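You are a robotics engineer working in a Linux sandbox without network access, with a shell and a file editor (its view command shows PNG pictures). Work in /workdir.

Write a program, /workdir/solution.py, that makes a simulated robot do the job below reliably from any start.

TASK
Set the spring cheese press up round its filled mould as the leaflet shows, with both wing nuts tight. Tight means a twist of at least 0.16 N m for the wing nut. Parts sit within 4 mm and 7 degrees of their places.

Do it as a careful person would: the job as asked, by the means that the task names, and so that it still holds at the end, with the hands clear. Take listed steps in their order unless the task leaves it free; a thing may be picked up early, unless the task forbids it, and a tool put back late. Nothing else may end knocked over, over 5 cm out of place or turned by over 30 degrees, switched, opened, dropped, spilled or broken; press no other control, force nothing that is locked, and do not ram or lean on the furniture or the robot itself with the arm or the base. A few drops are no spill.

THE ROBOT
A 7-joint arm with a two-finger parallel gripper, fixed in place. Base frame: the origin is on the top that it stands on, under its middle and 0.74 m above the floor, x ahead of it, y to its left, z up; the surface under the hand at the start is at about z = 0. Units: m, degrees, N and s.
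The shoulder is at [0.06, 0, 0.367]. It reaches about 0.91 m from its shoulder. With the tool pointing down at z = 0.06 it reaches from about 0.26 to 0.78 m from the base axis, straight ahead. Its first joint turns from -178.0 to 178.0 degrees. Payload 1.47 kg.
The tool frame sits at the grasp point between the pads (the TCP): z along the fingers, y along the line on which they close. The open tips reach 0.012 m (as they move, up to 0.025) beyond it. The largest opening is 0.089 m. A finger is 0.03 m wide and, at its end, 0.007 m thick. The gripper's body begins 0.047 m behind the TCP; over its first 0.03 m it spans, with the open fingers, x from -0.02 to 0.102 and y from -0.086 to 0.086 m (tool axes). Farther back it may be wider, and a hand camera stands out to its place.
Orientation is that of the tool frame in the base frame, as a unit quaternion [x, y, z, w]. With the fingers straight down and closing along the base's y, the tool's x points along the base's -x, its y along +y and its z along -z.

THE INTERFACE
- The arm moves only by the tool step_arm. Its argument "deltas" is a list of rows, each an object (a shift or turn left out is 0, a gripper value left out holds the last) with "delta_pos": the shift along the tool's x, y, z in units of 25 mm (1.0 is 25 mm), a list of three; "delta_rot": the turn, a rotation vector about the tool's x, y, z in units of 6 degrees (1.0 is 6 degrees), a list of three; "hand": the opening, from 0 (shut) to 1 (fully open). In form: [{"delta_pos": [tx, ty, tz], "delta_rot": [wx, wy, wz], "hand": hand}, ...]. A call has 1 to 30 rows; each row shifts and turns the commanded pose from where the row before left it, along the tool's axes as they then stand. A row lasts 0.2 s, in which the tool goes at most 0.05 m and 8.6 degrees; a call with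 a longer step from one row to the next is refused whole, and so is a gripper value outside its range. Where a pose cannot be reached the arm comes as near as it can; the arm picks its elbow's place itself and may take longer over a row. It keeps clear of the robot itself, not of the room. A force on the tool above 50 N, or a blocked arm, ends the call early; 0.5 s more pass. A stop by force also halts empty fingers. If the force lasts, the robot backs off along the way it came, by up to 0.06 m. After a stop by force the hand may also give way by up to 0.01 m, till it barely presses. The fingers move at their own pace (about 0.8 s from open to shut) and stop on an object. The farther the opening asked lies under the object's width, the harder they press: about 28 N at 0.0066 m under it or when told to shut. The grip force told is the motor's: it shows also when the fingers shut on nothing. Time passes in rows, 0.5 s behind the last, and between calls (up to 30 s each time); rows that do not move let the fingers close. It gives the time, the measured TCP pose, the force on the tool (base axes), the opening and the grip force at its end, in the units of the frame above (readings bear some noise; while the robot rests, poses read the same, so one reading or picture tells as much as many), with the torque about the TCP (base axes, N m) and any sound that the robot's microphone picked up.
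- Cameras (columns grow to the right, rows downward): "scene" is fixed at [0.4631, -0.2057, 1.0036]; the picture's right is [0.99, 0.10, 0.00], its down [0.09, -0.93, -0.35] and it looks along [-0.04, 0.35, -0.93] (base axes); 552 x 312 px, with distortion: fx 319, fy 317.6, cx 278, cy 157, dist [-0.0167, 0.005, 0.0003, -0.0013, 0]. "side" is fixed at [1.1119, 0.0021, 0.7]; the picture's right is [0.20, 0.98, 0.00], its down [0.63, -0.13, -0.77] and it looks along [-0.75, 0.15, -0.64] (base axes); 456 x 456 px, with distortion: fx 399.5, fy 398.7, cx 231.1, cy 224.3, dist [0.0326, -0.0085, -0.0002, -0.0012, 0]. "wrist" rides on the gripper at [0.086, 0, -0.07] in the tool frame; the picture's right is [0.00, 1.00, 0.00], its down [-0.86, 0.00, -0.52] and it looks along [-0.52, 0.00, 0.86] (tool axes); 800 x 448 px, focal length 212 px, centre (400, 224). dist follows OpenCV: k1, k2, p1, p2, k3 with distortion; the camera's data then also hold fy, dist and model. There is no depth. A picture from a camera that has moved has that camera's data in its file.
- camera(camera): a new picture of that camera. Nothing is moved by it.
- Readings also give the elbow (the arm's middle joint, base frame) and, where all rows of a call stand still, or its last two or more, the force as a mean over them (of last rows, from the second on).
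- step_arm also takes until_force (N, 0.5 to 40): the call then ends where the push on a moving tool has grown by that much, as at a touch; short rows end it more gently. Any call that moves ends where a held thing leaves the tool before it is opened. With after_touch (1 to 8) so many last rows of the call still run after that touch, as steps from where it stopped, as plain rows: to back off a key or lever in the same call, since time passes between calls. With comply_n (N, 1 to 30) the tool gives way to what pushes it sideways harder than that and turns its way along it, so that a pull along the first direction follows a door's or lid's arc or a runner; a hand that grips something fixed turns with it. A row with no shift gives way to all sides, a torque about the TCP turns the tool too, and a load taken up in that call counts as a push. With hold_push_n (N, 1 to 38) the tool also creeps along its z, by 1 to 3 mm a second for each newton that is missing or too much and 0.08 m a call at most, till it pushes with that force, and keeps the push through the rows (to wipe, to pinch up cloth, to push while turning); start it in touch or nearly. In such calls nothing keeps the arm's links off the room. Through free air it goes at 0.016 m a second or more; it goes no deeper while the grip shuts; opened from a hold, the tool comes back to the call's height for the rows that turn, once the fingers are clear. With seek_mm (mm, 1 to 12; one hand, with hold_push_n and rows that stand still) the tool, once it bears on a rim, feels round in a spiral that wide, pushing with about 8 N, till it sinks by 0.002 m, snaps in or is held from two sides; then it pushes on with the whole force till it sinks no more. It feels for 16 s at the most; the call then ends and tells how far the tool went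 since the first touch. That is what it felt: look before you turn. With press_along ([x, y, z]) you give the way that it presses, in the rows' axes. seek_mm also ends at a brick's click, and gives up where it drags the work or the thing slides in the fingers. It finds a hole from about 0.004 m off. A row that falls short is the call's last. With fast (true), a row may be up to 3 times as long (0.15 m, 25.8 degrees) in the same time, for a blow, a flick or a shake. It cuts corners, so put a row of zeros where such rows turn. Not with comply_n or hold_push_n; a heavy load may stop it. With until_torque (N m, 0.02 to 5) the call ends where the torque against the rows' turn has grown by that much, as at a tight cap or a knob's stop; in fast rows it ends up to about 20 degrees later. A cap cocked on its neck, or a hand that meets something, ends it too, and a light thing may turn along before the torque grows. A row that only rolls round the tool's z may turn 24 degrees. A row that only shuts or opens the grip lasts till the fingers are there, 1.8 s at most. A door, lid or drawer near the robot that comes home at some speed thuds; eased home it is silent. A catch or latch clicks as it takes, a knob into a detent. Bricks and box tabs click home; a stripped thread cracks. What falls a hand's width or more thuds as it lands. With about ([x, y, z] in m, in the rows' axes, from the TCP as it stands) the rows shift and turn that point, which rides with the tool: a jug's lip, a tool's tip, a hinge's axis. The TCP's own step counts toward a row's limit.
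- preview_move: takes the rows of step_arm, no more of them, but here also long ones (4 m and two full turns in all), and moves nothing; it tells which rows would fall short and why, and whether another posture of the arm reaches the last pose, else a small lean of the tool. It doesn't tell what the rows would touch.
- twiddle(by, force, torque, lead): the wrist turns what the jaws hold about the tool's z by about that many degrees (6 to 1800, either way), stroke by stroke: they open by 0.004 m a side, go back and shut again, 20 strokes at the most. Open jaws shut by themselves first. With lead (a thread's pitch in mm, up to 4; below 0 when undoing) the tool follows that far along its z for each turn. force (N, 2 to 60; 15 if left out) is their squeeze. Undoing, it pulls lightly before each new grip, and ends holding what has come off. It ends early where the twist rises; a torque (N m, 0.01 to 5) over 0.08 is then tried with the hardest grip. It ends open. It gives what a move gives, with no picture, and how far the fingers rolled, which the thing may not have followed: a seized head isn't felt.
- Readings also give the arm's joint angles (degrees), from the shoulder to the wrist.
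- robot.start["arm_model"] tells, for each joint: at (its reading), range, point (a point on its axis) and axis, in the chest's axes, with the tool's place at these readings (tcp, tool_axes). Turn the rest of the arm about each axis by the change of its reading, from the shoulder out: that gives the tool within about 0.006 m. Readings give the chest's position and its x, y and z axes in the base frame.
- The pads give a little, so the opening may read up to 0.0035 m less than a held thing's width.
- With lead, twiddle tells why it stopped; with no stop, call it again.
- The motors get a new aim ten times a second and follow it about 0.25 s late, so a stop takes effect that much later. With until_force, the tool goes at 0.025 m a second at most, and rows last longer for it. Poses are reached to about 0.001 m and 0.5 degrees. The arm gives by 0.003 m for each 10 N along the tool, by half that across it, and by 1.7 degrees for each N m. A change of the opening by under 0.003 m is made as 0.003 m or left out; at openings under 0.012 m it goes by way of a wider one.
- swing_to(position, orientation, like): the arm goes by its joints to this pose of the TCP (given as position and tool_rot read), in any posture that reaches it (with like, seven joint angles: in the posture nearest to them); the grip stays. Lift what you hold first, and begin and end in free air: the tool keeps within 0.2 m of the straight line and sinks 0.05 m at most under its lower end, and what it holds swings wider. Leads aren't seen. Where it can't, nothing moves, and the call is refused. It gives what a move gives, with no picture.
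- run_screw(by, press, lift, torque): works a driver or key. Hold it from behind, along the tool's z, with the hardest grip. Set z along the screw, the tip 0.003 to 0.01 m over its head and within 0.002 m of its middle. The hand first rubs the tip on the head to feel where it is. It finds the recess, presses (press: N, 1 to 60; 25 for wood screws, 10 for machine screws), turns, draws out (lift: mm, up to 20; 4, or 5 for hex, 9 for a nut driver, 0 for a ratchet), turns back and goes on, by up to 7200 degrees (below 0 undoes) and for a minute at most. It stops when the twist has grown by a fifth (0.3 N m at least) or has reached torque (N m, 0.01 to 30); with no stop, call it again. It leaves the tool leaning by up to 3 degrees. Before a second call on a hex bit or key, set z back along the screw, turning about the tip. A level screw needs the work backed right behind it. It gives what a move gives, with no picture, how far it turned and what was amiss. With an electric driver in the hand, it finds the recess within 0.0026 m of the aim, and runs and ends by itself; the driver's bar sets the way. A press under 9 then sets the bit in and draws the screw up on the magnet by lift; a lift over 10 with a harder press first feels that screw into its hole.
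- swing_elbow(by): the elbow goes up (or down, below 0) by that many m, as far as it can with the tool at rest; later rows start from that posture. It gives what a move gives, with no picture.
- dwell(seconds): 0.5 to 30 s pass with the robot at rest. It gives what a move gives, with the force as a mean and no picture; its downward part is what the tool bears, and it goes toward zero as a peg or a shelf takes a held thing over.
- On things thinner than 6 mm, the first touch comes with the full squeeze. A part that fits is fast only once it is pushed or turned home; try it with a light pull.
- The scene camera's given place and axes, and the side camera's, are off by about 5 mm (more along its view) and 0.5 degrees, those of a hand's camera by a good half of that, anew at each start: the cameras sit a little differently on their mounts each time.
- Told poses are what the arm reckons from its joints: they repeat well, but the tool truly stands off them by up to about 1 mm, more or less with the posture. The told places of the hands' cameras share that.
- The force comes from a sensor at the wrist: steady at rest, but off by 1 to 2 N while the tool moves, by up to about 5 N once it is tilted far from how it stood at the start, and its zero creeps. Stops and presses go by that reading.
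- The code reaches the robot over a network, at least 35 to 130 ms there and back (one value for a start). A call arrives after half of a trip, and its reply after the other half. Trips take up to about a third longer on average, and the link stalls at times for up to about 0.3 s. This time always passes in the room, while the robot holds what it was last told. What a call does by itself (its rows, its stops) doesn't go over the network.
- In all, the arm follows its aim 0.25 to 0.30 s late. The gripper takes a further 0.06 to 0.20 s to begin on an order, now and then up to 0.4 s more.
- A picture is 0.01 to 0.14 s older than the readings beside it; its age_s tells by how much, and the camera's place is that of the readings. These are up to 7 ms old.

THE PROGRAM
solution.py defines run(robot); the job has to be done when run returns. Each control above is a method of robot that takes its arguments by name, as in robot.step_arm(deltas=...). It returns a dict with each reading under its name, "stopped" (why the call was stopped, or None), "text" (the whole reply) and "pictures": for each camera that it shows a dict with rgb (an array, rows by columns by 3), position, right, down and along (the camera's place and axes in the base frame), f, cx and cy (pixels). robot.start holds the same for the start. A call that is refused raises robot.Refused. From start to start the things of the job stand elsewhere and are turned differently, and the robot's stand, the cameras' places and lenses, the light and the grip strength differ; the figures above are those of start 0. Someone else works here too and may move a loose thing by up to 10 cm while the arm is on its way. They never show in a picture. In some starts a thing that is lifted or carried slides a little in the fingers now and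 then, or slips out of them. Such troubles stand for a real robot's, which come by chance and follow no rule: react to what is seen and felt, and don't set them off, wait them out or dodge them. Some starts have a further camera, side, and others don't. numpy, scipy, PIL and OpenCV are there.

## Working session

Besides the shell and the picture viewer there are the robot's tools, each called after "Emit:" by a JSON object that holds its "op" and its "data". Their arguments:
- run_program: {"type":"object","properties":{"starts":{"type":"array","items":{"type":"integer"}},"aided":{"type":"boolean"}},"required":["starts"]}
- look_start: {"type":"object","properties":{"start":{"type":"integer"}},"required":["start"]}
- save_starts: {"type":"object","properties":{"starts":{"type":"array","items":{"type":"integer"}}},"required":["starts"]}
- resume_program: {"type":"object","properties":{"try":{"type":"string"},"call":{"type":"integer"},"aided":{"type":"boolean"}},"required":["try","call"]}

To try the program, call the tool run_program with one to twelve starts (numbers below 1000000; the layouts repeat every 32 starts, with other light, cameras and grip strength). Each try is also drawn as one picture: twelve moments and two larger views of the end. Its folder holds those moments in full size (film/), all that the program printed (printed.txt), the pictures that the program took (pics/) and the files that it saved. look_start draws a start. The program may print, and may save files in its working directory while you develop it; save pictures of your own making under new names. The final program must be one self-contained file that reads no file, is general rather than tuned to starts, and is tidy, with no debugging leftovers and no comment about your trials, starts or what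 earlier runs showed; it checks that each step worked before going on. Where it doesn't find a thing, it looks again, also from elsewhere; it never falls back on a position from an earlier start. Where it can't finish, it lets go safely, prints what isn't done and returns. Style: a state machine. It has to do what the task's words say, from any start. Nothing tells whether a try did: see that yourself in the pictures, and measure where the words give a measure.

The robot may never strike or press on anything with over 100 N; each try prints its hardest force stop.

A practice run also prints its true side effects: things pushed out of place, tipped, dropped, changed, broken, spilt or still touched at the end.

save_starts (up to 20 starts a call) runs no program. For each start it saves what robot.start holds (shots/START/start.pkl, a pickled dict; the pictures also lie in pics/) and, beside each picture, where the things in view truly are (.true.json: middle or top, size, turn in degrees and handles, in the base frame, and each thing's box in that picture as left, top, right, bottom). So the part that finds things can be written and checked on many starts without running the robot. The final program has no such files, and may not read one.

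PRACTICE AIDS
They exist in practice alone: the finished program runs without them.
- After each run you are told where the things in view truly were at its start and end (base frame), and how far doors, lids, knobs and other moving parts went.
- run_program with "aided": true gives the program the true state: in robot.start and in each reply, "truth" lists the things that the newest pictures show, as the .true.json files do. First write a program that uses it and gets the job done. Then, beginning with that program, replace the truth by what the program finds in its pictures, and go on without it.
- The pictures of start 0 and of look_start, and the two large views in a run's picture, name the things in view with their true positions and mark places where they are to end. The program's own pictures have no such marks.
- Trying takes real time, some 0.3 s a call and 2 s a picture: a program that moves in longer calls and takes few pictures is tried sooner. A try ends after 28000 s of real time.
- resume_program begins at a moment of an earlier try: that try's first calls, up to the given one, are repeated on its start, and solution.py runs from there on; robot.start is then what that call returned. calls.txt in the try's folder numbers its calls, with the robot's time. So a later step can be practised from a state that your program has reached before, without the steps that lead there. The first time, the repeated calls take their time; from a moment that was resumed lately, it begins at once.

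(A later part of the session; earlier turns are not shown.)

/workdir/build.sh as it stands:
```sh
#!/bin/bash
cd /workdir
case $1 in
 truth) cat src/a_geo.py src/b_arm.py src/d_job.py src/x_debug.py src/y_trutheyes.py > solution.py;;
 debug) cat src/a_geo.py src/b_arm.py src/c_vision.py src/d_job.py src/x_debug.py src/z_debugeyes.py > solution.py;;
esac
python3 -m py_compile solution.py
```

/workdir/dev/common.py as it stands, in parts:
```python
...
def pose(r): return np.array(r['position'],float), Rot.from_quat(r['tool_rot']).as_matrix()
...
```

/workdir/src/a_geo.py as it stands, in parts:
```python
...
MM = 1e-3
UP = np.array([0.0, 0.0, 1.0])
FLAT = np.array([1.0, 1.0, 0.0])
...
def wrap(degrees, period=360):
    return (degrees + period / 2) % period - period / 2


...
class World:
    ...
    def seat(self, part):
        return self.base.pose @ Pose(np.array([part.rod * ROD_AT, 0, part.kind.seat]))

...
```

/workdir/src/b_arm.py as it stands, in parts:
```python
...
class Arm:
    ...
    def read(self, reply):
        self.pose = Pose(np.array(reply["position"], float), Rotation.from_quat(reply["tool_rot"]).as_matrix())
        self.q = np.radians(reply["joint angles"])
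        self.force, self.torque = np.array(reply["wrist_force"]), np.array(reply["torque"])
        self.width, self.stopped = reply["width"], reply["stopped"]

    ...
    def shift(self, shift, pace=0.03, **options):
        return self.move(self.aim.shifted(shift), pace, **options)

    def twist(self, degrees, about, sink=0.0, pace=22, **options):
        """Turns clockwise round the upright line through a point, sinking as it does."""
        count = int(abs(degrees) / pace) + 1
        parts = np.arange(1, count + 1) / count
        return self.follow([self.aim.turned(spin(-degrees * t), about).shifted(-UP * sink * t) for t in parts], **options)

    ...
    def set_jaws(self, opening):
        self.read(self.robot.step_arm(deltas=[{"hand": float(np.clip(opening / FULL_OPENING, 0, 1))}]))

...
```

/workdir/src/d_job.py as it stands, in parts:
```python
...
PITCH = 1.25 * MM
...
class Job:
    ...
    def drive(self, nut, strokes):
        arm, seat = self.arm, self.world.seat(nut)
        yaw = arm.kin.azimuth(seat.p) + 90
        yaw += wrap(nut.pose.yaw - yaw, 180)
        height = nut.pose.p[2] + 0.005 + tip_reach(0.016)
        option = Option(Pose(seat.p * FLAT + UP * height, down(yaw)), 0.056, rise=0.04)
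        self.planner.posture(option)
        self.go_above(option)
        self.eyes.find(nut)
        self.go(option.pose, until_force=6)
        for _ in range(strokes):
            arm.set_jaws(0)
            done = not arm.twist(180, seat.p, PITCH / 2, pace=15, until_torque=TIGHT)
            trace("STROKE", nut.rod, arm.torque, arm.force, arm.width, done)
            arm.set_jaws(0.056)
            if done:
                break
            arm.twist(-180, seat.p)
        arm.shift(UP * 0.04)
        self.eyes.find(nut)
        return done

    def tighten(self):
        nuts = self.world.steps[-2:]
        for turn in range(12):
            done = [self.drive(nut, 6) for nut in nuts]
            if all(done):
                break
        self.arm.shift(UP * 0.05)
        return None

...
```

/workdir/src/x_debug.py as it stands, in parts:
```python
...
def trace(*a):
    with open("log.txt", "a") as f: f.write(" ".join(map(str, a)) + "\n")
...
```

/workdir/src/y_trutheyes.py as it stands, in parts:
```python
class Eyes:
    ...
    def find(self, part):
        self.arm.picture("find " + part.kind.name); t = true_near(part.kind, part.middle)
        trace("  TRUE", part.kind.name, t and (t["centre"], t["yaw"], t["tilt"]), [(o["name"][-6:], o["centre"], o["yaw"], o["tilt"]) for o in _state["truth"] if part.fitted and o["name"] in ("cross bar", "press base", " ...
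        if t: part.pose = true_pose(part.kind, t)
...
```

```bash
cd /workdir; f=runs/014_start0/log.txt; grep -E "SETBACK|LOWER|HAND" $f | cut -c1-130; grep -E "STROKE|TRUE wing" $f | tail -42 | cut -c1-200
```

```text
  HAND drip dish [ 4.1  1.3 -3.1] yaw -5 tilt 2 0
  HAND drip dish [1.  0.3 3. ] yaw -5 tilt 2 0
  HAND drip dish [-0.1 -1.3 -0.1] yaw -5 tilt 2 0
LOWER 0 0 [0.3675 0.3116 0.036 ] [-0.1 -0.2 -1.3]
  HAND mould [-0.6 -1.1 -0.7] yaw 0 tilt 0 0
  HAND mould [-0.   0.3  0.2] yaw 0 tilt 0 0
  HAND mould [-0.3 -0.9  0.7] yaw 0 tilt 0 0
LOWER 0 0 [0.3667 0.3118 0.0454] [ 0.1 -0.2 -4.4]
  HAND follower [ 0.5 -0.2 -0.3] yaw 0 tilt 0 0
  HAND follower [ 0.4 -0.9 -0.5] yaw 0 tilt 0 0
  HAND follower [ 0.  -0.2  0.3] yaw 0 tilt 0 0
LOWER 0 0 [0.3671 0.312  0.1014] [ 0.   0.3 -0.8]
  HAND cross bar [-0.1 -1.  -0.4] yaw 0 tilt 0 0
  HAND cross bar [0.1 1.2 0.4] yaw 0 tilt 0 0
  HAND cross bar [-1.5 -0.6 -0.2] yaw 0 tilt 0 0
LOWER 0 0 [0.3676 0.3103 0.1856] [ 0.3  0.4 -0.6]
  HAND spring [ 1.3 -0.6 -0.2] yaw 8 tilt 1 0
  HAND spring [ 1.2 -1.1 -0.5] yaw 8 tilt 0 0
  HAND spring [-0.4 -0.  -0.2] yaw 8 tilt 1 0
LOWER 0 0 [0.3699 0.224  0.1863] [ 0.4  0.  -0.2]
  HAND spring [-0.4 -1.3 -0. ] yaw 0 tilt 0 0
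  HAND spring [-0.4 -0.3 -0. ] yaw -13 tilt 0 0
  HAND spring [-0.3 -0.7 -0. ] yaw -13 tilt 0 0
LOWER 0 0 [0.364  0.3998 0.1875] [ 0.3  0.1 -0.1]
  HAND collar [ 1.1 -1.1  0.8] yaw 0 tilt 0 0
  HAND collar [-1.  -0.1 -0.3] yaw -26 tilt 0 0
  HAND collar [-0.3 -0.1 -0.6] yaw -26 tilt 0 0
LOWER 0 0 [0.3699 0.2241 0.1869] [-0.3  0.1  0.1]
  HAND collar [-0.   0.1  0.3] yaw -1 tilt 0 0
  HAND collar [-0.8 -1.1  0.3] yaw -1 tilt 0 0
  HAND collar [-0.3 -0.6 -0.2] yaw -1 tilt 0 0
LOWER 0 0 [0.3641 0.4001 0.1871] [ 0.1 -0.2 -0.1]
  HAND wing nut [ 0.  -0.2 -0.7] yaw 0 tilt 90 90
  HAND wing nut [ 1.8 -0.5  0.5] yaw -1 tilt 20 25
  HAND wing nut [ 0.4 -1.3  0.3] yaw 0 tilt 0 0
  HAND wing nut [ 0.9 -0.3 -0.2] yaw 6 tilt 0 0
  HAND wing nut [ 0.7  0.3 -0.6] yaw 20 tilt 0 0
LOWER 0 0 [0.3699 0.2232 0.1882] [-1.2 -1.4  2.5]
  HAND wing nut [-0.3 -1.3 -0.2] yaw 1 tilt 90 90
  HAND wing nut [-0.2  0.3  0.7] yaw 3 tilt 23 25
  HAND wing nut [ 0.1 -0.9  0.4] yaw 0 tilt 0 0
  HAND wing nut [ 0.3 -1.4  2. ] yaw -1 tilt 4 0
  HAND wing nut [-0.4  1.1  0.7] yaw -1 tilt 4 0
LOWER 0 0 [0.3636 0.3999 0.1882] [-0.7 -0.9  2.4]
  TRUE wing nut ([0.579, 0.061, 0.011], 102.0, 0) []
  TRUE wing nut ([0.37, 0.224, 0.198], 82.0, 0) []
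  TRUE wing nut ([0.499, 0.351, 0.008], 73.0, 90) []
  TRUE wing nut ([0.499, 0.351, 0.008], 73.0, 90) []
  TRUE wing nut ([0.499, 0.351, 0.008], 73.0, 90) []
  TRUE wing nut ([0.58, 0.058, 0.011], 106.0, 0) []
  TRUE wing nut ([0.58, 0.058, 0.011], 106.0, 0) []
  TRUE wing nut ([0.58, 0.058, 0.011], 106.0, 0) []
  TRUE wing nut ([0.58, 0.058, 0.011], 106.0, 0) []
  TRUE wing nut ([0.363, 0.4, 0.198], 59.0, 0) []
  TRUE wing nut ([0.37, 0.224, 0.198], 82.0, 0) [('s base', [0.367, 0.312, 0.096], -88.0, 0), ('llower', [0.367, 0.312, 0.103], 32.0, 0), ('ss bar', [0.367, 0.311, 0.134], -88.0, 0)]
STROKE 1 [-0.11  0.01  0.05] [-1.7 -4.1 -0.3] 0.016 False
STROKE 1 [-0.22 -0.01  0.04] [-2.3 -5.1  2.5] 0.016 False
STROKE 1 [-0.17  0.    0.04] [-1.9 -4.3  2.3] 0.016 False
STROKE 1 [-0.19  0.    0.05] [-1.2 -4.2  0.6] 0.016 False
STROKE 1 [-0.11 -0.07  0.06] [-1.7 -4.5  0.5] 0.016 False
STROKE 1 [-0.18 -0.06  0.04] [-1.4 -4.1 -0.1] 0.016 False
  TRUE wing nut ([0.37, 0.224, 0.195], 80.0, 0) [('s base', [0.367, 0.312, 0.096], -88.0, 0), ('llower', [0.367, 0.312, 0.103], 32.0, 0), ('ss bar', [0.368, 0.311, 0.134], -88.0, 0)]
  TRUE wing nut ([0.363, 0.4, 0.198], 59.0, 0) [('s base', [0.367, 0.312, 0.096], -88.0, 0), ('llower', [0.367, 0.312, 0.103], 32.0, 0), ('ss bar', [0.368, 0.311, 0.134], -88.0, 0)]
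STROKE -1 [-0.2   0.04  0.04] [-3.1 -5.3  1.4] 0.016 False
STROKE -1 [-0.15  0.    0.05] [-3.2 -4.7  0.5] 0.016 False
STROKE -1 [-0.2   0.    0.04] [-3.5 -4.9  1.1] 0.016 False
STROKE -1 [-0.13  0.09  0.05] [-2.  -4.  -0.1] 0.016 False
STROKE -1 [-0.12  0.08  0.04] [-2.1 -4.2  1. ] 0.016 False
STROKE -1 [-0.16 -0.02  0.04] [-2.  -3.9  0. ] 0.016 False
  TRUE wing nut ([0.364, 0.4, 0.195], 61.0, 0) [('s base', [0.367, 0.312, 0.096], -88.0, 0), ('llower', [0.367, 0.312, 0.103], 32.0, 0), ('ss bar', [0.368, 0.311, 0.134], -88.0, 0)]
  TRUE wing nut ([0.37, 0.224, 0.195], 80.0, 0) [('s base', [0.367, 0.312, 0.096], -88.0, 0), ('llower', [0.367, 0.312, 0.103], 32.0, 0), ('ss bar', [0.368, 0.311, 0.134], -88.0, 0)]
STROKE 1 [-0.08 -0.09  0.04] [ 0.7 -2.4 -0.4] 0.016 False
STROKE 1 [-0.14  0.01  0.04] [-1.  -4.6 -0.3] 0.016 False
STROKE 1 [-0.13 -0.07  0.05] [-0.9 -4.  -0.4] 0.016 False
STROKE 1 [-0.16 -0.06  0.05] [-1.9 -4.4  1.6] 0.016 False
STROKE 1 [-0.16 -0.11  0.05] [-1.7 -4.7 -0.3] 0.016 False
STROKE 1 [-0.02 -0.04  0.11] [-2.  -0.3  0.2] 0.0152 True
  TRUE wing nut ([0.369, 0.224, 0.191], -157.0, 0) [('s base', [0.367, 0.312, 0.096], -88.0, 0), ('llower', [0.367, 0.313, 0.103], 31.0, 0), ('ss bar', [0.368, 0.311, 0.134], -88.0, 0)]
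  TRUE wing nut ([0.364, 0.4, 0.195], 60.0, 0) [('s base', [0.367, 0.312, 0.096], -88.0, 0), ('llower', [0.367, 0.313, 0.103], 31.0, 0), ('ss bar', [0.368, 0.311, 0.134], -88.0, 0)]
STROKE -1 [-0.1   0.09  0.04] [-1.7 -2.2  0. ] 0.016 False
STROKE -1 [-0.13 -0.01  0.05] [-1.6 -3.7  0. ] 0.016 False
STROKE -1 [-0.19  0.05  0.05] [-1.5 -4.4 -0.5] 0.016 False
STROKE -1 [-0.15 -0.02  0.05] [-1.7 -2.3 -0.3] 0.016 False
STROKE -1 [-0.12 -0.01  0.04] [-1.4 -2.5 -0.2] 0.016 False
STROKE -1 [-0.04  0.   -0.21] [-0.4  0.   0. ] 0.0152 True
  TRUE wing nut ([0.364, 0.4, 0.191], -178.0, 0) [('s base', [0.366, 0.312, 0.096], -88.0, 0), ('llower', [0.367, 0.313, 0.103], 31.0, 0), ('ss bar', [0.368, 0.311, 0.134], -88.0, 0)]
```

View /workdir/runs/014_start0/film.png

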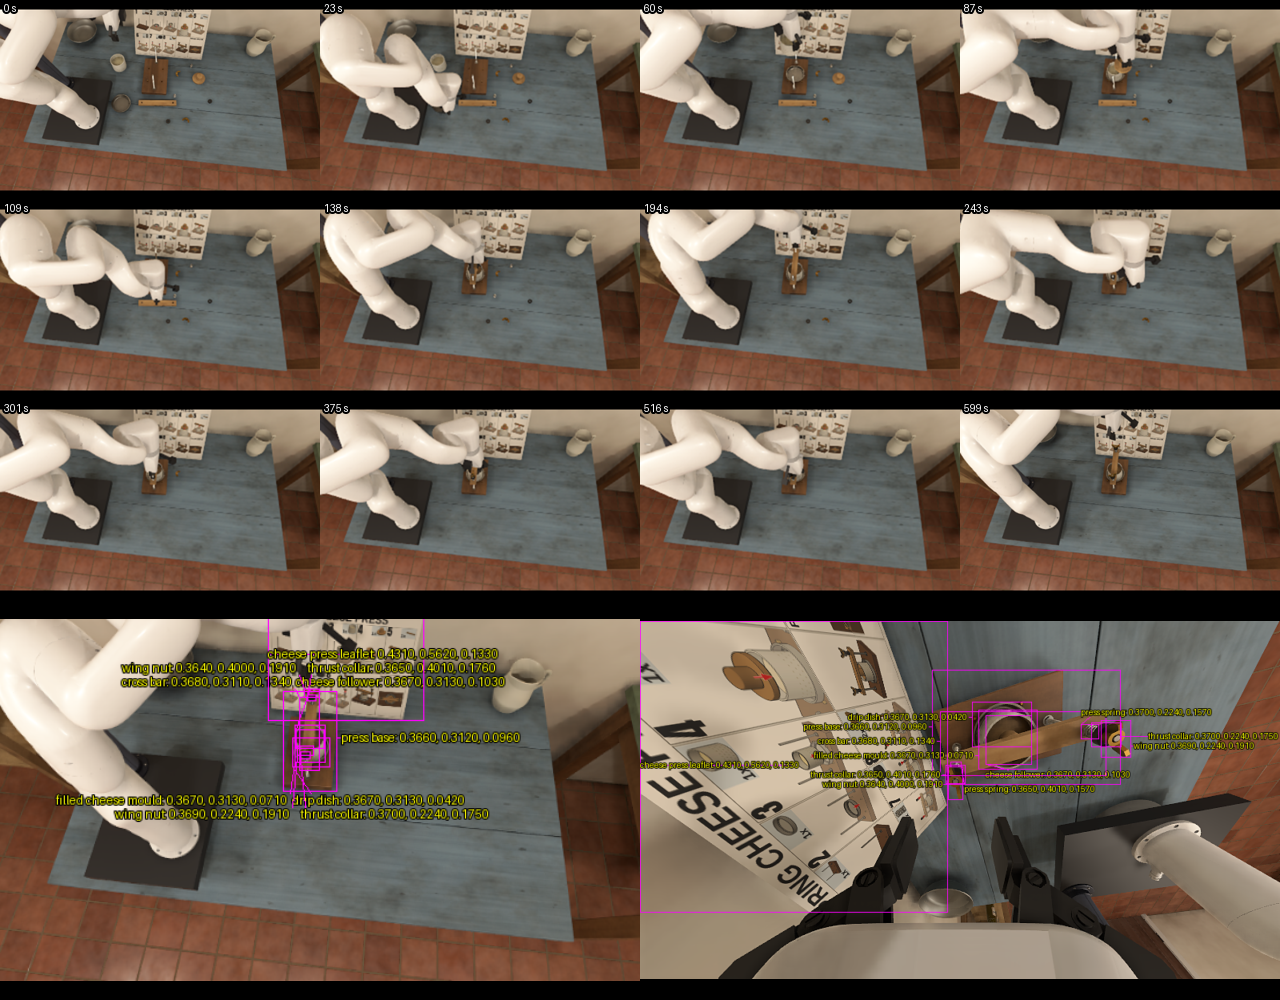

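```bash
cd /workdir; python3 - <<'EOF'
s=open('src/d_job.py').read()
old=s[s.index("        for _ in range(strokes):"):s.index("        arm.shift(UP * 0.04)\n        self.eyes.find(nut)")]
new='''        centre = seat.p
        for _ in range(strokes):
            arm.set_jaws(0)
            start = arm.aim
            done = not arm.twist(180, centre, PITCH / 2, pace=12, until_torque=0.1)
            trace("STROKE", nut.rod, arm.torque, arm.force, arm.width, done, round(wrap(start.yaw - arm.pose.yaw - 90) + 90))
            if done:
                for _ in range(25):
                    arm.twist(2, centre)
                    trace("SNUG", arm.torque, arm.force, arm.width, round(wrap(start.yaw - arm.pose.yaw - 90) + 90, 1))
                    if arm.torque[2] > 0.33:
                        break
            nudge = arm.force * FLAT * 0.05 * MM
            arm.set_jaws(0.056)
            if done:
                break
            arm.aim, aim = arm.aim, arm.aim
            arm.twist(-180, centre + nudge / 2)
            centre = centre + nudge
'''
s=s.replace(old,new).replace("            arm.aim, aim = arm.aim, arm.aim\n","")
s=s.replace("""        for turn in range(12):
            done = [self.drive(nut, 6) for nut in nuts]
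            if all(done):
                break
""","""        for turn in range(4):
            nuts = [nut for nut in nuts if not self.drive(nut, 7)]
""")
open('src/d_job.py','w').write(s)
EOF
./build.sh truth; grep -B3 -A3 "STROKE.*True" runs/014_start0/log.txt | cut -c1-260; grep -A22 "STATE pick drip" runs/014_start0/log.txt | cut -c1-220
```

```text
  538.2 follow p [0.3696 0.2238 0.2141] e [-0.5 -0.3  2.9] [0. 0. 0.] F [-0.5  0.1 -0.3] T [-0.03 -0.08  0.02] w 0.0562 [ 27  -6   9 144   2  42 -45]   
  539.6 set_jaws p [0.3698 0.224  0.2141] e [-0.3 -0.1  2.9] [ 0.   0.  -0.1] F [-0.1  0.4 -0.2] T [-0.09 -0.04  0.02] w 0.016 [ 27  -6   9 144   2  42 -45]   
  541.6 follow p [0.3697 0.2236 0.2139] e [0. 0. 0.] [0. 0. 0.] F [-2.  -0.3  0.2] T [-0.02 -0.04  0.11] w 0.0152 [ 22  -6  14 144   2  42  30] stopped in row 7: the torque grew by the amount asked; the commanded p  [('until_torque', 0.24)]
STROKE 1 [-0.02 -0.04  0.11] [-2.  -0.3  0.2] 0.0152 True
  543.0 set_jaws p [0.3699 0.2236 0.2139] e [0.2 0.  0. ] [ 0.  -0.  -0.1] F [-0.1  0.4 -0.4] T [-0.09 -0.03  0.02] w 0.0555 [ 22  -6  14 144   2  42  30]   
  544.0 follow p [0.3701 0.2236 0.2538] e [ 0.4  0.  -0.1] [ 0.  -0.1 -0.1] F [ 0.1  0.4 -0.3] T [-0.07  0.01  0.01] w 0.0555 [ 22 -11  14 142   3  50  29]   
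  PIC 115 find wing nut
--
  591.9 follow p [0.3635 0.3994 0.2142] e [-0.4 -0.5  3. ] [-0.   0.3 -0.1] F [-0.1  0.1 -0.3] T [-0.04 -0.02  0.01] w 0.0555 [ 45  14   8 119  -2  47  -6]   
  593.3 set_jaws p [0.3638 0.4002 0.214 ] e [-0.1  0.3  2.8] [ 0.1 -0.1 -0.1] F [0.1 0.  0. ] T [ 0.01 -0.04  0.02] w 0.016 [ 45  14   8 119  -3  47  -6]   
  595.3 follow p [0.3641 0.3993 0.214 ] e [0. 0. 0.] [0. 0. 0.] F [-0.4  0.   0. ] T [-0.04  0.   -0.21] w 0.0152 [ 55  14  -3 119   1  47  68] stopped in row 7: the torque grew by the amount asked; the commanded p  [('until_torque', 0.24)]
STROKE -1 [-0.04  0.   -0.21] [-0.4  0.   0. ] 0.0152 True
  596.5 set_jaws p [0.3641 0.3993 0.2139] e [ 0.   0.  -0.1] [-0.1  0.1  0.7] F [-0.1  0.  -0.5] T [-0.02 -0.01  0.01] w 0.0555 [ 55  14  -3 119   1  47  67]   
  597.5 follow p [0.3644 0.3993 0.2543] e [0.3 0.  0.3] [0.  0.1 0.7] F [-0.1  0.  -0.5] T [-0.03 -0.02  0.02] w 0.0555 [ 55  11  -2 116   0  53  67]   
  PIC 117 find wing nut
STATE pick drip dish
  17.1 set_jaws p [0.1196 0.3549 0.3098] e [-0.  -0.  -0.2] [ 0.2 -0.2 -0.2] F [-0.1  0.2  0. ] T [-0.04 -0.01  0.01] w 0.0239 [ 79 -20   1 140   0  60 -60]   
  19.0 swing p [0.2258 0.0773 0.135 ] e [-0.4 -0.2 -0. ] [ 0.2 -0.1 -0.4] F [-0.1 -0.2  0.6] T [ 0.01 -0.03  0.  ] w 0.0239 [ 25 -16   2 169  -1  47  -3]   
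  PIC 8 find drip dish
  TRUE drip dish ([0.193, 0.119, 0.01], 16.0, 0) []
  22.5 follow p [0.226  0.0777 0.0653] e [-0.2  0.2  0.3] [ 0.1 -0.1 -0.1] F [-0.1 -0.2  0.3] T [ 0.01 -0.03  0.  ] w 0.0239 [ 24   5   2 168  -4  27  -1]   [('until_force', 8)]
  PIC 9 find drip dish
  TRUE drip dish ([0.193, 0.119, 0.01], 16.0, 0) []
  24.5 follow p [0.2263 0.0773 0.0353] e [ 0.1 -0.2  0.3] [ 0.1 -0.1 -0.1] F [-0.2 -0.2  0.2] T [ 0.   -0.04 -0.01] w 0.0239 [ 24  15   1 166  -6  19   1]   [('until_force', 8)]
  PIC 10 find drip dish
  TRUE drip dish ([0.193, 0.119, 0.01], 16.0, 0) []
  26.0 set_jaws p [0.2264 0.0772 0.0361] e [ 0.2 -0.3  1.1] [-0.1 -0.1 -0.1] F [0.  0.1 3.1] T [-0.12 -0.09  0.02] w 0.0049 [ 24  15   0 166  -6  19   1]   
  27.0 follow p [0.2259 0.0774 0.0597] e [-0.3 -0.1 -0.3] [-0.1 -0.1 -0.2] F [-0.3  0.1 -0.5] T [-0.08 -0.1   0.  ] w 0.0049 [ 24   7   2 168  -4  25   0]   
  27.8 follow p [0.2474 0.0858 0.0596] e [-0.5 -0.2 -0.4] [-0.1 -0.1 -0.2] F [ 0.4  0.2 -1.1] T [-0.08  0.    0.  ] w 0.0049 [ 23   9   2 164  -4  27   0]   
  PIC 11 hand drip dish
  HAND drip dish [ 4.1  1.3 -3.1] yaw -5 tilt 2 0
STATE carry drip dish
  29.6 follow p [0.2479 0.0853 0.1999] e [ 0.  -0.7 -0.3] [ 0.  -0.1 -0.1] F [ 0.  -0.2 -0.8] T [-0.05 -0.06 -0.01] w 0.0049 [ 23 -24   3 161   0  63  -4]   
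  31.2 swing p [0.4424 0.174  0.3606] e [ 0.1 -0.1  0.6] [-0.2 -0.2  0.2] F [ 0.1 -0.2 -1.4] T [-0.03  0.    0.  ] w 0.0046 [ 22 -11   2 123   0  68  -6]   
  32.6 swing p [0.3807 0.2713 0.3598] e [-0.1  0.1 -0.2] [-0.  -0.2 -0.2] F [-0.5  0.5 -1.5] T [-0.08 -0.11  0.02] w 0.0046 [ 39 -11   1 123   0  68 -36]   
  33.9 swing p [0.4176 0.3028 0.2577] e [-0.2  0.3  0.1] [0.  0.1 0.2] F [-0.1  0.  -1.8] T [-0.05 -0.07 -0.02] w 0.0046 [ 41  17   4 106 -12  75 -26]   
STATE fit drip dish
  PIC 12 find base
```

Emit:
{"op": "run_program", "data": {"starts": [1,4,6,10], "aided": true}}

```text
start 1: the program ran to its end; ended at 148 s after 124 calls; force stops 0; side effects: press bar is still touched; picture: runs/015_start1/film.png
truly, at the start (base frame, m): press base middle [0.276, -0.425, 0.096], turned -93.0 degrees; drip dish middle [0.211, -0.195, 0.01], turned -89.0 degrees; filled cheese mould middle [0.336, -0.178, 0.036], turned -76.0 degrees; cheese follower middle [0.412, -0.71, 0.022], turned -59.0 degrees; cross bar middle [0.072, -0.405, 0.009], turned 136.0 degrees; press spring middle [0.054, -0.556, 0.014], turned 9.0 degrees; thrust collar middle [0.155, -0.707, 0.005], turned -23.0 degrees; press spring middle [0.394, -0.577, 0.014], turned -168.0 degrees; thrust collar middle [0.409, -0.519, 0.005], turned 71.0 degrees; wing nut middle [0.398, -0.288, 0.008], turned -47.0 degrees; wing nut middle [0.223, -0.585, 0.008], turned -13.0 degrees; cheese press leaflet middle [0.564, -0.385, 0.133], turned -92.0 degrees
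truly, at the end (base frame, m): press base middle [0.276, -0.424, 0.096], turned -93.0 degrees; drip dish middle [0.277, -0.424, 0.042], turned -139.0 degrees; filled cheese mould middle [0.276, -0.424, 0.071], turned -108.0 degrees; cheese follower middle [0.276, -0.424, 0.103], turned 12.0 degrees; cross bar middle [0.276, -0.424, 0.177], turned -93.0 degrees; press spring middle [0.054, -0.556, 0.014], turned 9.0 degrees; thrust collar middle [0.155, -0.707, 0.005], turned -23.0 degrees; press spring middle [0.394, -0.577, 0.014], turned -168.0 degrees; thrust collar middle [0.409, -0.519, 0.005], turned 71.0 degrees; wing nut middle [0.398, -0.288, 0.008], turned -47.0 degrees; wing nut middle [0.223, -0.585, 0.008], turned -13.0 degrees; cheese press leaflet middle [0.564, -0.385, 0.133], turned -92.0 degrees

start 4: the program ran to its end; ended at 735 s after 516 calls; force stops 0; side effects: none; picture: runs/015_start4/film.png
truly, at the start (base frame, m): press base middle [0.419, 0.202, 0.096], turned 7.0 degrees; drip dish middle [0.2, 0.026, 0.01], turned 17.0 degrees; filled cheese mould middle [0.152, 0.274, 0.036], turned 138.0 degrees; cheese follower middle [0.693, 0.107, 0.022], turned 94.0 degrees; cross bar middle [0.393, 0.063, 0.009], turned -6.0 degrees; press spring middle [0.621, 0.286, 0.014], turned 140.0 degrees; thrust collar middle [0.394, 0.322, 0.005], turned -46.0 degrees; press spring middle [0.648, -0.049, 0.014], turned 125.0 degrees; thrust collar middle [0.609, 0.184, 0.005], turned 89.0 degrees; wing nut middle [0.405, 0.003, 0.008], turned -25.0 degrees; wing nut middle [0.589, 0.107, 0.008], turned -132.0 degrees
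truly, at the end (base frame, m): press base middle [0.419, 0.202, 0.096], turned 7.0 degrees; drip dish middle [0.42, 0.202, 0.042], turned 6.0 degrees; filled cheese mould middle [0.42, 0.202, 0.071], turned 108.0 degrees; cheese follower middle [0.419, 0.203, 0.103], turned 127.0 degrees; cross bar middle [0.42, 0.203, 0.134], turned 7.0 degrees; press spring middle [0.507, 0.214, 0.157], turned -157.0 degrees; thrust collar middle [0.506, 0.213, 0.175], turned 83.0 degrees; press spring middle [0.331, 0.191, 0.157], turned -144.0 degrees; thrust collar middle [0.332, 0.192, 0.175], turned 171.0 degrees; wing nut middle [0.506, 0.213, 0.191], turned -83.0 degrees; wing nut middle [0.331, 0.191, 0.191], turned -83.0 degrees; cheese press leaflet middle [0.414, 0.458, 0.133], turned -1.0 degrees

start 6: the program ran to its end; ended at 424 s after 348 calls; force stops 0; side effects: none; picture: runs/015_start6/film.png
truly, at the start (base frame, m): press base middle [0.481, -0.226, 0.096], turned -45.0 degrees; drip dish middle [0.264, -0.081, 0.01], turned -66.0 degrees; filled cheese mould middle [0.388, 0.004, 0.036], turned 76.0 degrees; cheese follower middle [0.825, -0.324, 0.022], turned -71.0 degrees; cross bar middle [0.282, -0.348, 0.009], turned -146.0 degrees; press spring middle [0.725, -0.281, 0.014], turned -100.0 degrees; thrust collar middle [0.526, -0.389, 0.005], turned 36.0 degrees; press spring middle [0.631, -0.466, 0.014], turned 62.0 degrees; thrust collar middle [0.645, -0.409, 0.005], turned 83.0 degrees; wing nut middle [0.431, -0.369, 0.008], turned -153.0 degrees; wing nut middle [0.406, -0.322, 0.008], turned -151.0 degrees
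truly, at the end (base frame, m): press base middle [0.481, -0.226, 0.096], turned -45.0 degrees; drip dish middle [0.481, -0.227, 0.042], turned -148.0 degrees; filled cheese mould middle [0.481, -0.227, 0.071], turned 0.0 degrees; cheese follower middle [0.482, -0.227, 0.103], turned 14.0 degrees; cross bar middle [0.482, -0.226, 0.134], turned -45.0 degrees; press spring middle [0.543, -0.289, 0.157], turned -29.0 degrees; thrust collar middle [0.544, -0.289, 0.176], turned 135.0 degrees; press spring middle [0.42, -0.164, 0.157], turned 155.0 degrees; thrust collar middle [0.418, -0.164, 0.175], turned 150.0 degrees; wing nut middle [0.543, -0.289, 0.198], turned 105.0 degrees; wing nut middle [0.406, -0.411, 0.011], turned 123.0 degrees

start 10: the program ran to its end; ended at 655 s after 478 calls; force stops 0; side effects: none; picture: runs/015_start10/film.png
truly, at the start (base frame, m): press base middle [0.387, 0.227, 0.096], turned -2.0 degrees; drip dish middle [0.2, 0.046, 0.01], turned 8.0 degrees; filled cheese mould middle [0.181, 0.286, 0.036], turned 104.0 degrees; cheese follower middle [0.624, 0.209, 0.022], turned 173.0 degrees; cross bar middle [0.48, 0.016, 0.009], turned 165.0 degrees; press spring middle [0.672, 0.018, 0.014], turned -60.0 degrees; thrust collar middle [0.712, 0.217, 0.005], turned 37.0 degrees; press spring middle [0.445, 0.347, 0.014], turned -13.0 degrees; thrust collar middle [0.653, 0.074, 0.005], turned -38.0 degrees; wing nut middle [0.569, 0.322, 0.008], turned 96.0 degrees; wing nut middle [0.586, -0.068, 0.008], turned 90.0 degrees
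truly, at the end (base frame, m): press base middle [0.387, 0.226, 0.096], turned -2.0 degrees; drip dish middle [0.388, 0.228, 0.042], turned 11.0 degrees; filled cheese mould middle [0.388, 0.227, 0.071], turned 10.0 degrees; cheese follower middle [0.387, 0.227, 0.103], turned -151.0 degrees; cross bar middle [0.282, 0.202, 0.07], turned 14.0 degrees; press spring middle [0.474, 0.224, 0.054], turned 54.0 degrees; thrust collar middle [0.474, 0.222, 0.073], turned 111.0 degrees; press spring middle [0.299, 0.23, 0.054], turned -68.0 degrees; thrust collar middle [0.299, 0.229, 0.106], turned 51.0 degrees; wing nut middle [0.475, 0.223, 0.194], turned -78.0 degrees; wing nut middle [0.299, 0.229, 0.191], turned -84.0 degrees; cheese press leaflet middle [0.337, 0.5, 0.133], turned 5.0 degrees
```

```bash
cd /workdir; ls; ls runs | tail -20; wc -l src/*; cat build.sh; for s in 1 6 10; do echo "== $s"; grep -E "SETBACK|LOWER" runs/015_start$s/log.txt | cut -c1-200 | head -40; done
```

```text
__pycache__
build.sh
dev
pics
runs
shots
solution.py
src
start0
007_start11
007_start2
007_start3
007_start4
007_start5
007_start6
007_start7
007_start8
007_start9
008_start0
009_start0
010_start0
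011_start0
012_start0
013_start0
014_start0
015_start1
015_start10
015_start4
015_start6
  318 src/a_geo.py
  201 src/b_arm.py
  295 src/d_job.py
   35 src/x_debug.py
   36 src/y_trutheyes.py
  885 total
#!/bin/bash
cd /workdir
case $1 in
 truth) cat src/a_geo.py src/b_arm.py src/d_job.py src/x_debug.py src/y_trutheyes.py > solution.py;;
 debug) cat src/a_geo.py src/b_arm.py src/c_vision.py src/d_job.py src/x_debug.py src/z_debugeyes.py > solution.py;;
esac
python3 -m py_compile solution.py
== 1
LOWER 0 0 [ 0.2759 -0.4246  0.0359] [-0.1 -0.1 -1.1]
LOWER 0 0 [ 0.2754 -0.4244  0.0461] [ 0.1 -0.2 -4. ]
LOWER 0 0 [ 0.2758 -0.4246  0.1011] [-0.2  0.  -0.3]
LOWER 0 0 [ 0.2752 -0.425   0.1891] [ 0.2 -1.   2.9]
SETBACK the cross bar does not go in
== 6
LOWER 0 0 [ 0.4812 -0.2262  0.0357] [-0.5  0.1 -1.3]
LOWER 0 0 [ 0.4805 -0.2258  0.0459] [-0.3 -0.2 -3.9]
LOWER 0 0 [ 0.4812 -0.2258  0.1011] [ 0.8 -0.4  0. ]
LOWER 0 0 [ 0.4811 -0.2261  0.1869] [-0.2  0.3 -0.8]
LOWER 0 0 [ 0.5427 -0.2884  0.1867] [-0.4  0.4  0.2]
LOWER 0 0 [ 0.4187 -0.1646  0.1864] [-0.1  0.4  0.4]
LOWER 0 0 [ 0.5435 -0.2886  0.1867] [-0.4  0.8  0.5]
LOWER 0 0 [ 0.4188 -0.1644  0.1862] [-0.4  0.6  0.4]
LOWER 0 0 [ 0.5428 -0.2881  0.1881] [-1.3  1.4  2.8]
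SETBACK the wing nut is not in the hand
SETBACK the hand did not get there
== 10
LOWER 0 0 [0.3878 0.227  0.0367] [-0.1  0.1 -1.1]
LOWER 0 0 [0.3872 0.227  0.046 ] [-0.3  0.3 -3.9]
LOWER 0 0 [0.3872 0.2267 0.1015] [-0.3  0.2 -0.3]
LOWER 0 0 [0.3867 0.2272 0.1898] [-0.3  0.   3.7]
SETBACK there is no clear way for the arm
LOWER 0 0 [0.4747 0.2237 0.1871] [0.3 0.4 0.5]
LOWER 0 0 [0.2989 0.2303 0.1874] [-0.1  0.4  0.3]
LOWER 0 0 [0.4749 0.2234 0.1868] [0.1 0.4 0.4]
LOWER 0 0 [0.2991 0.2299 0.1868] [-0.2  0.4  0.3]
LOWER 0 0 [0.4754 0.2234 0.1882] [ 0.1 -0.6  2.6]
LOWER 0 0 [0.2992 0.2298 0.1884] [0.2 0.2 0.5]
```

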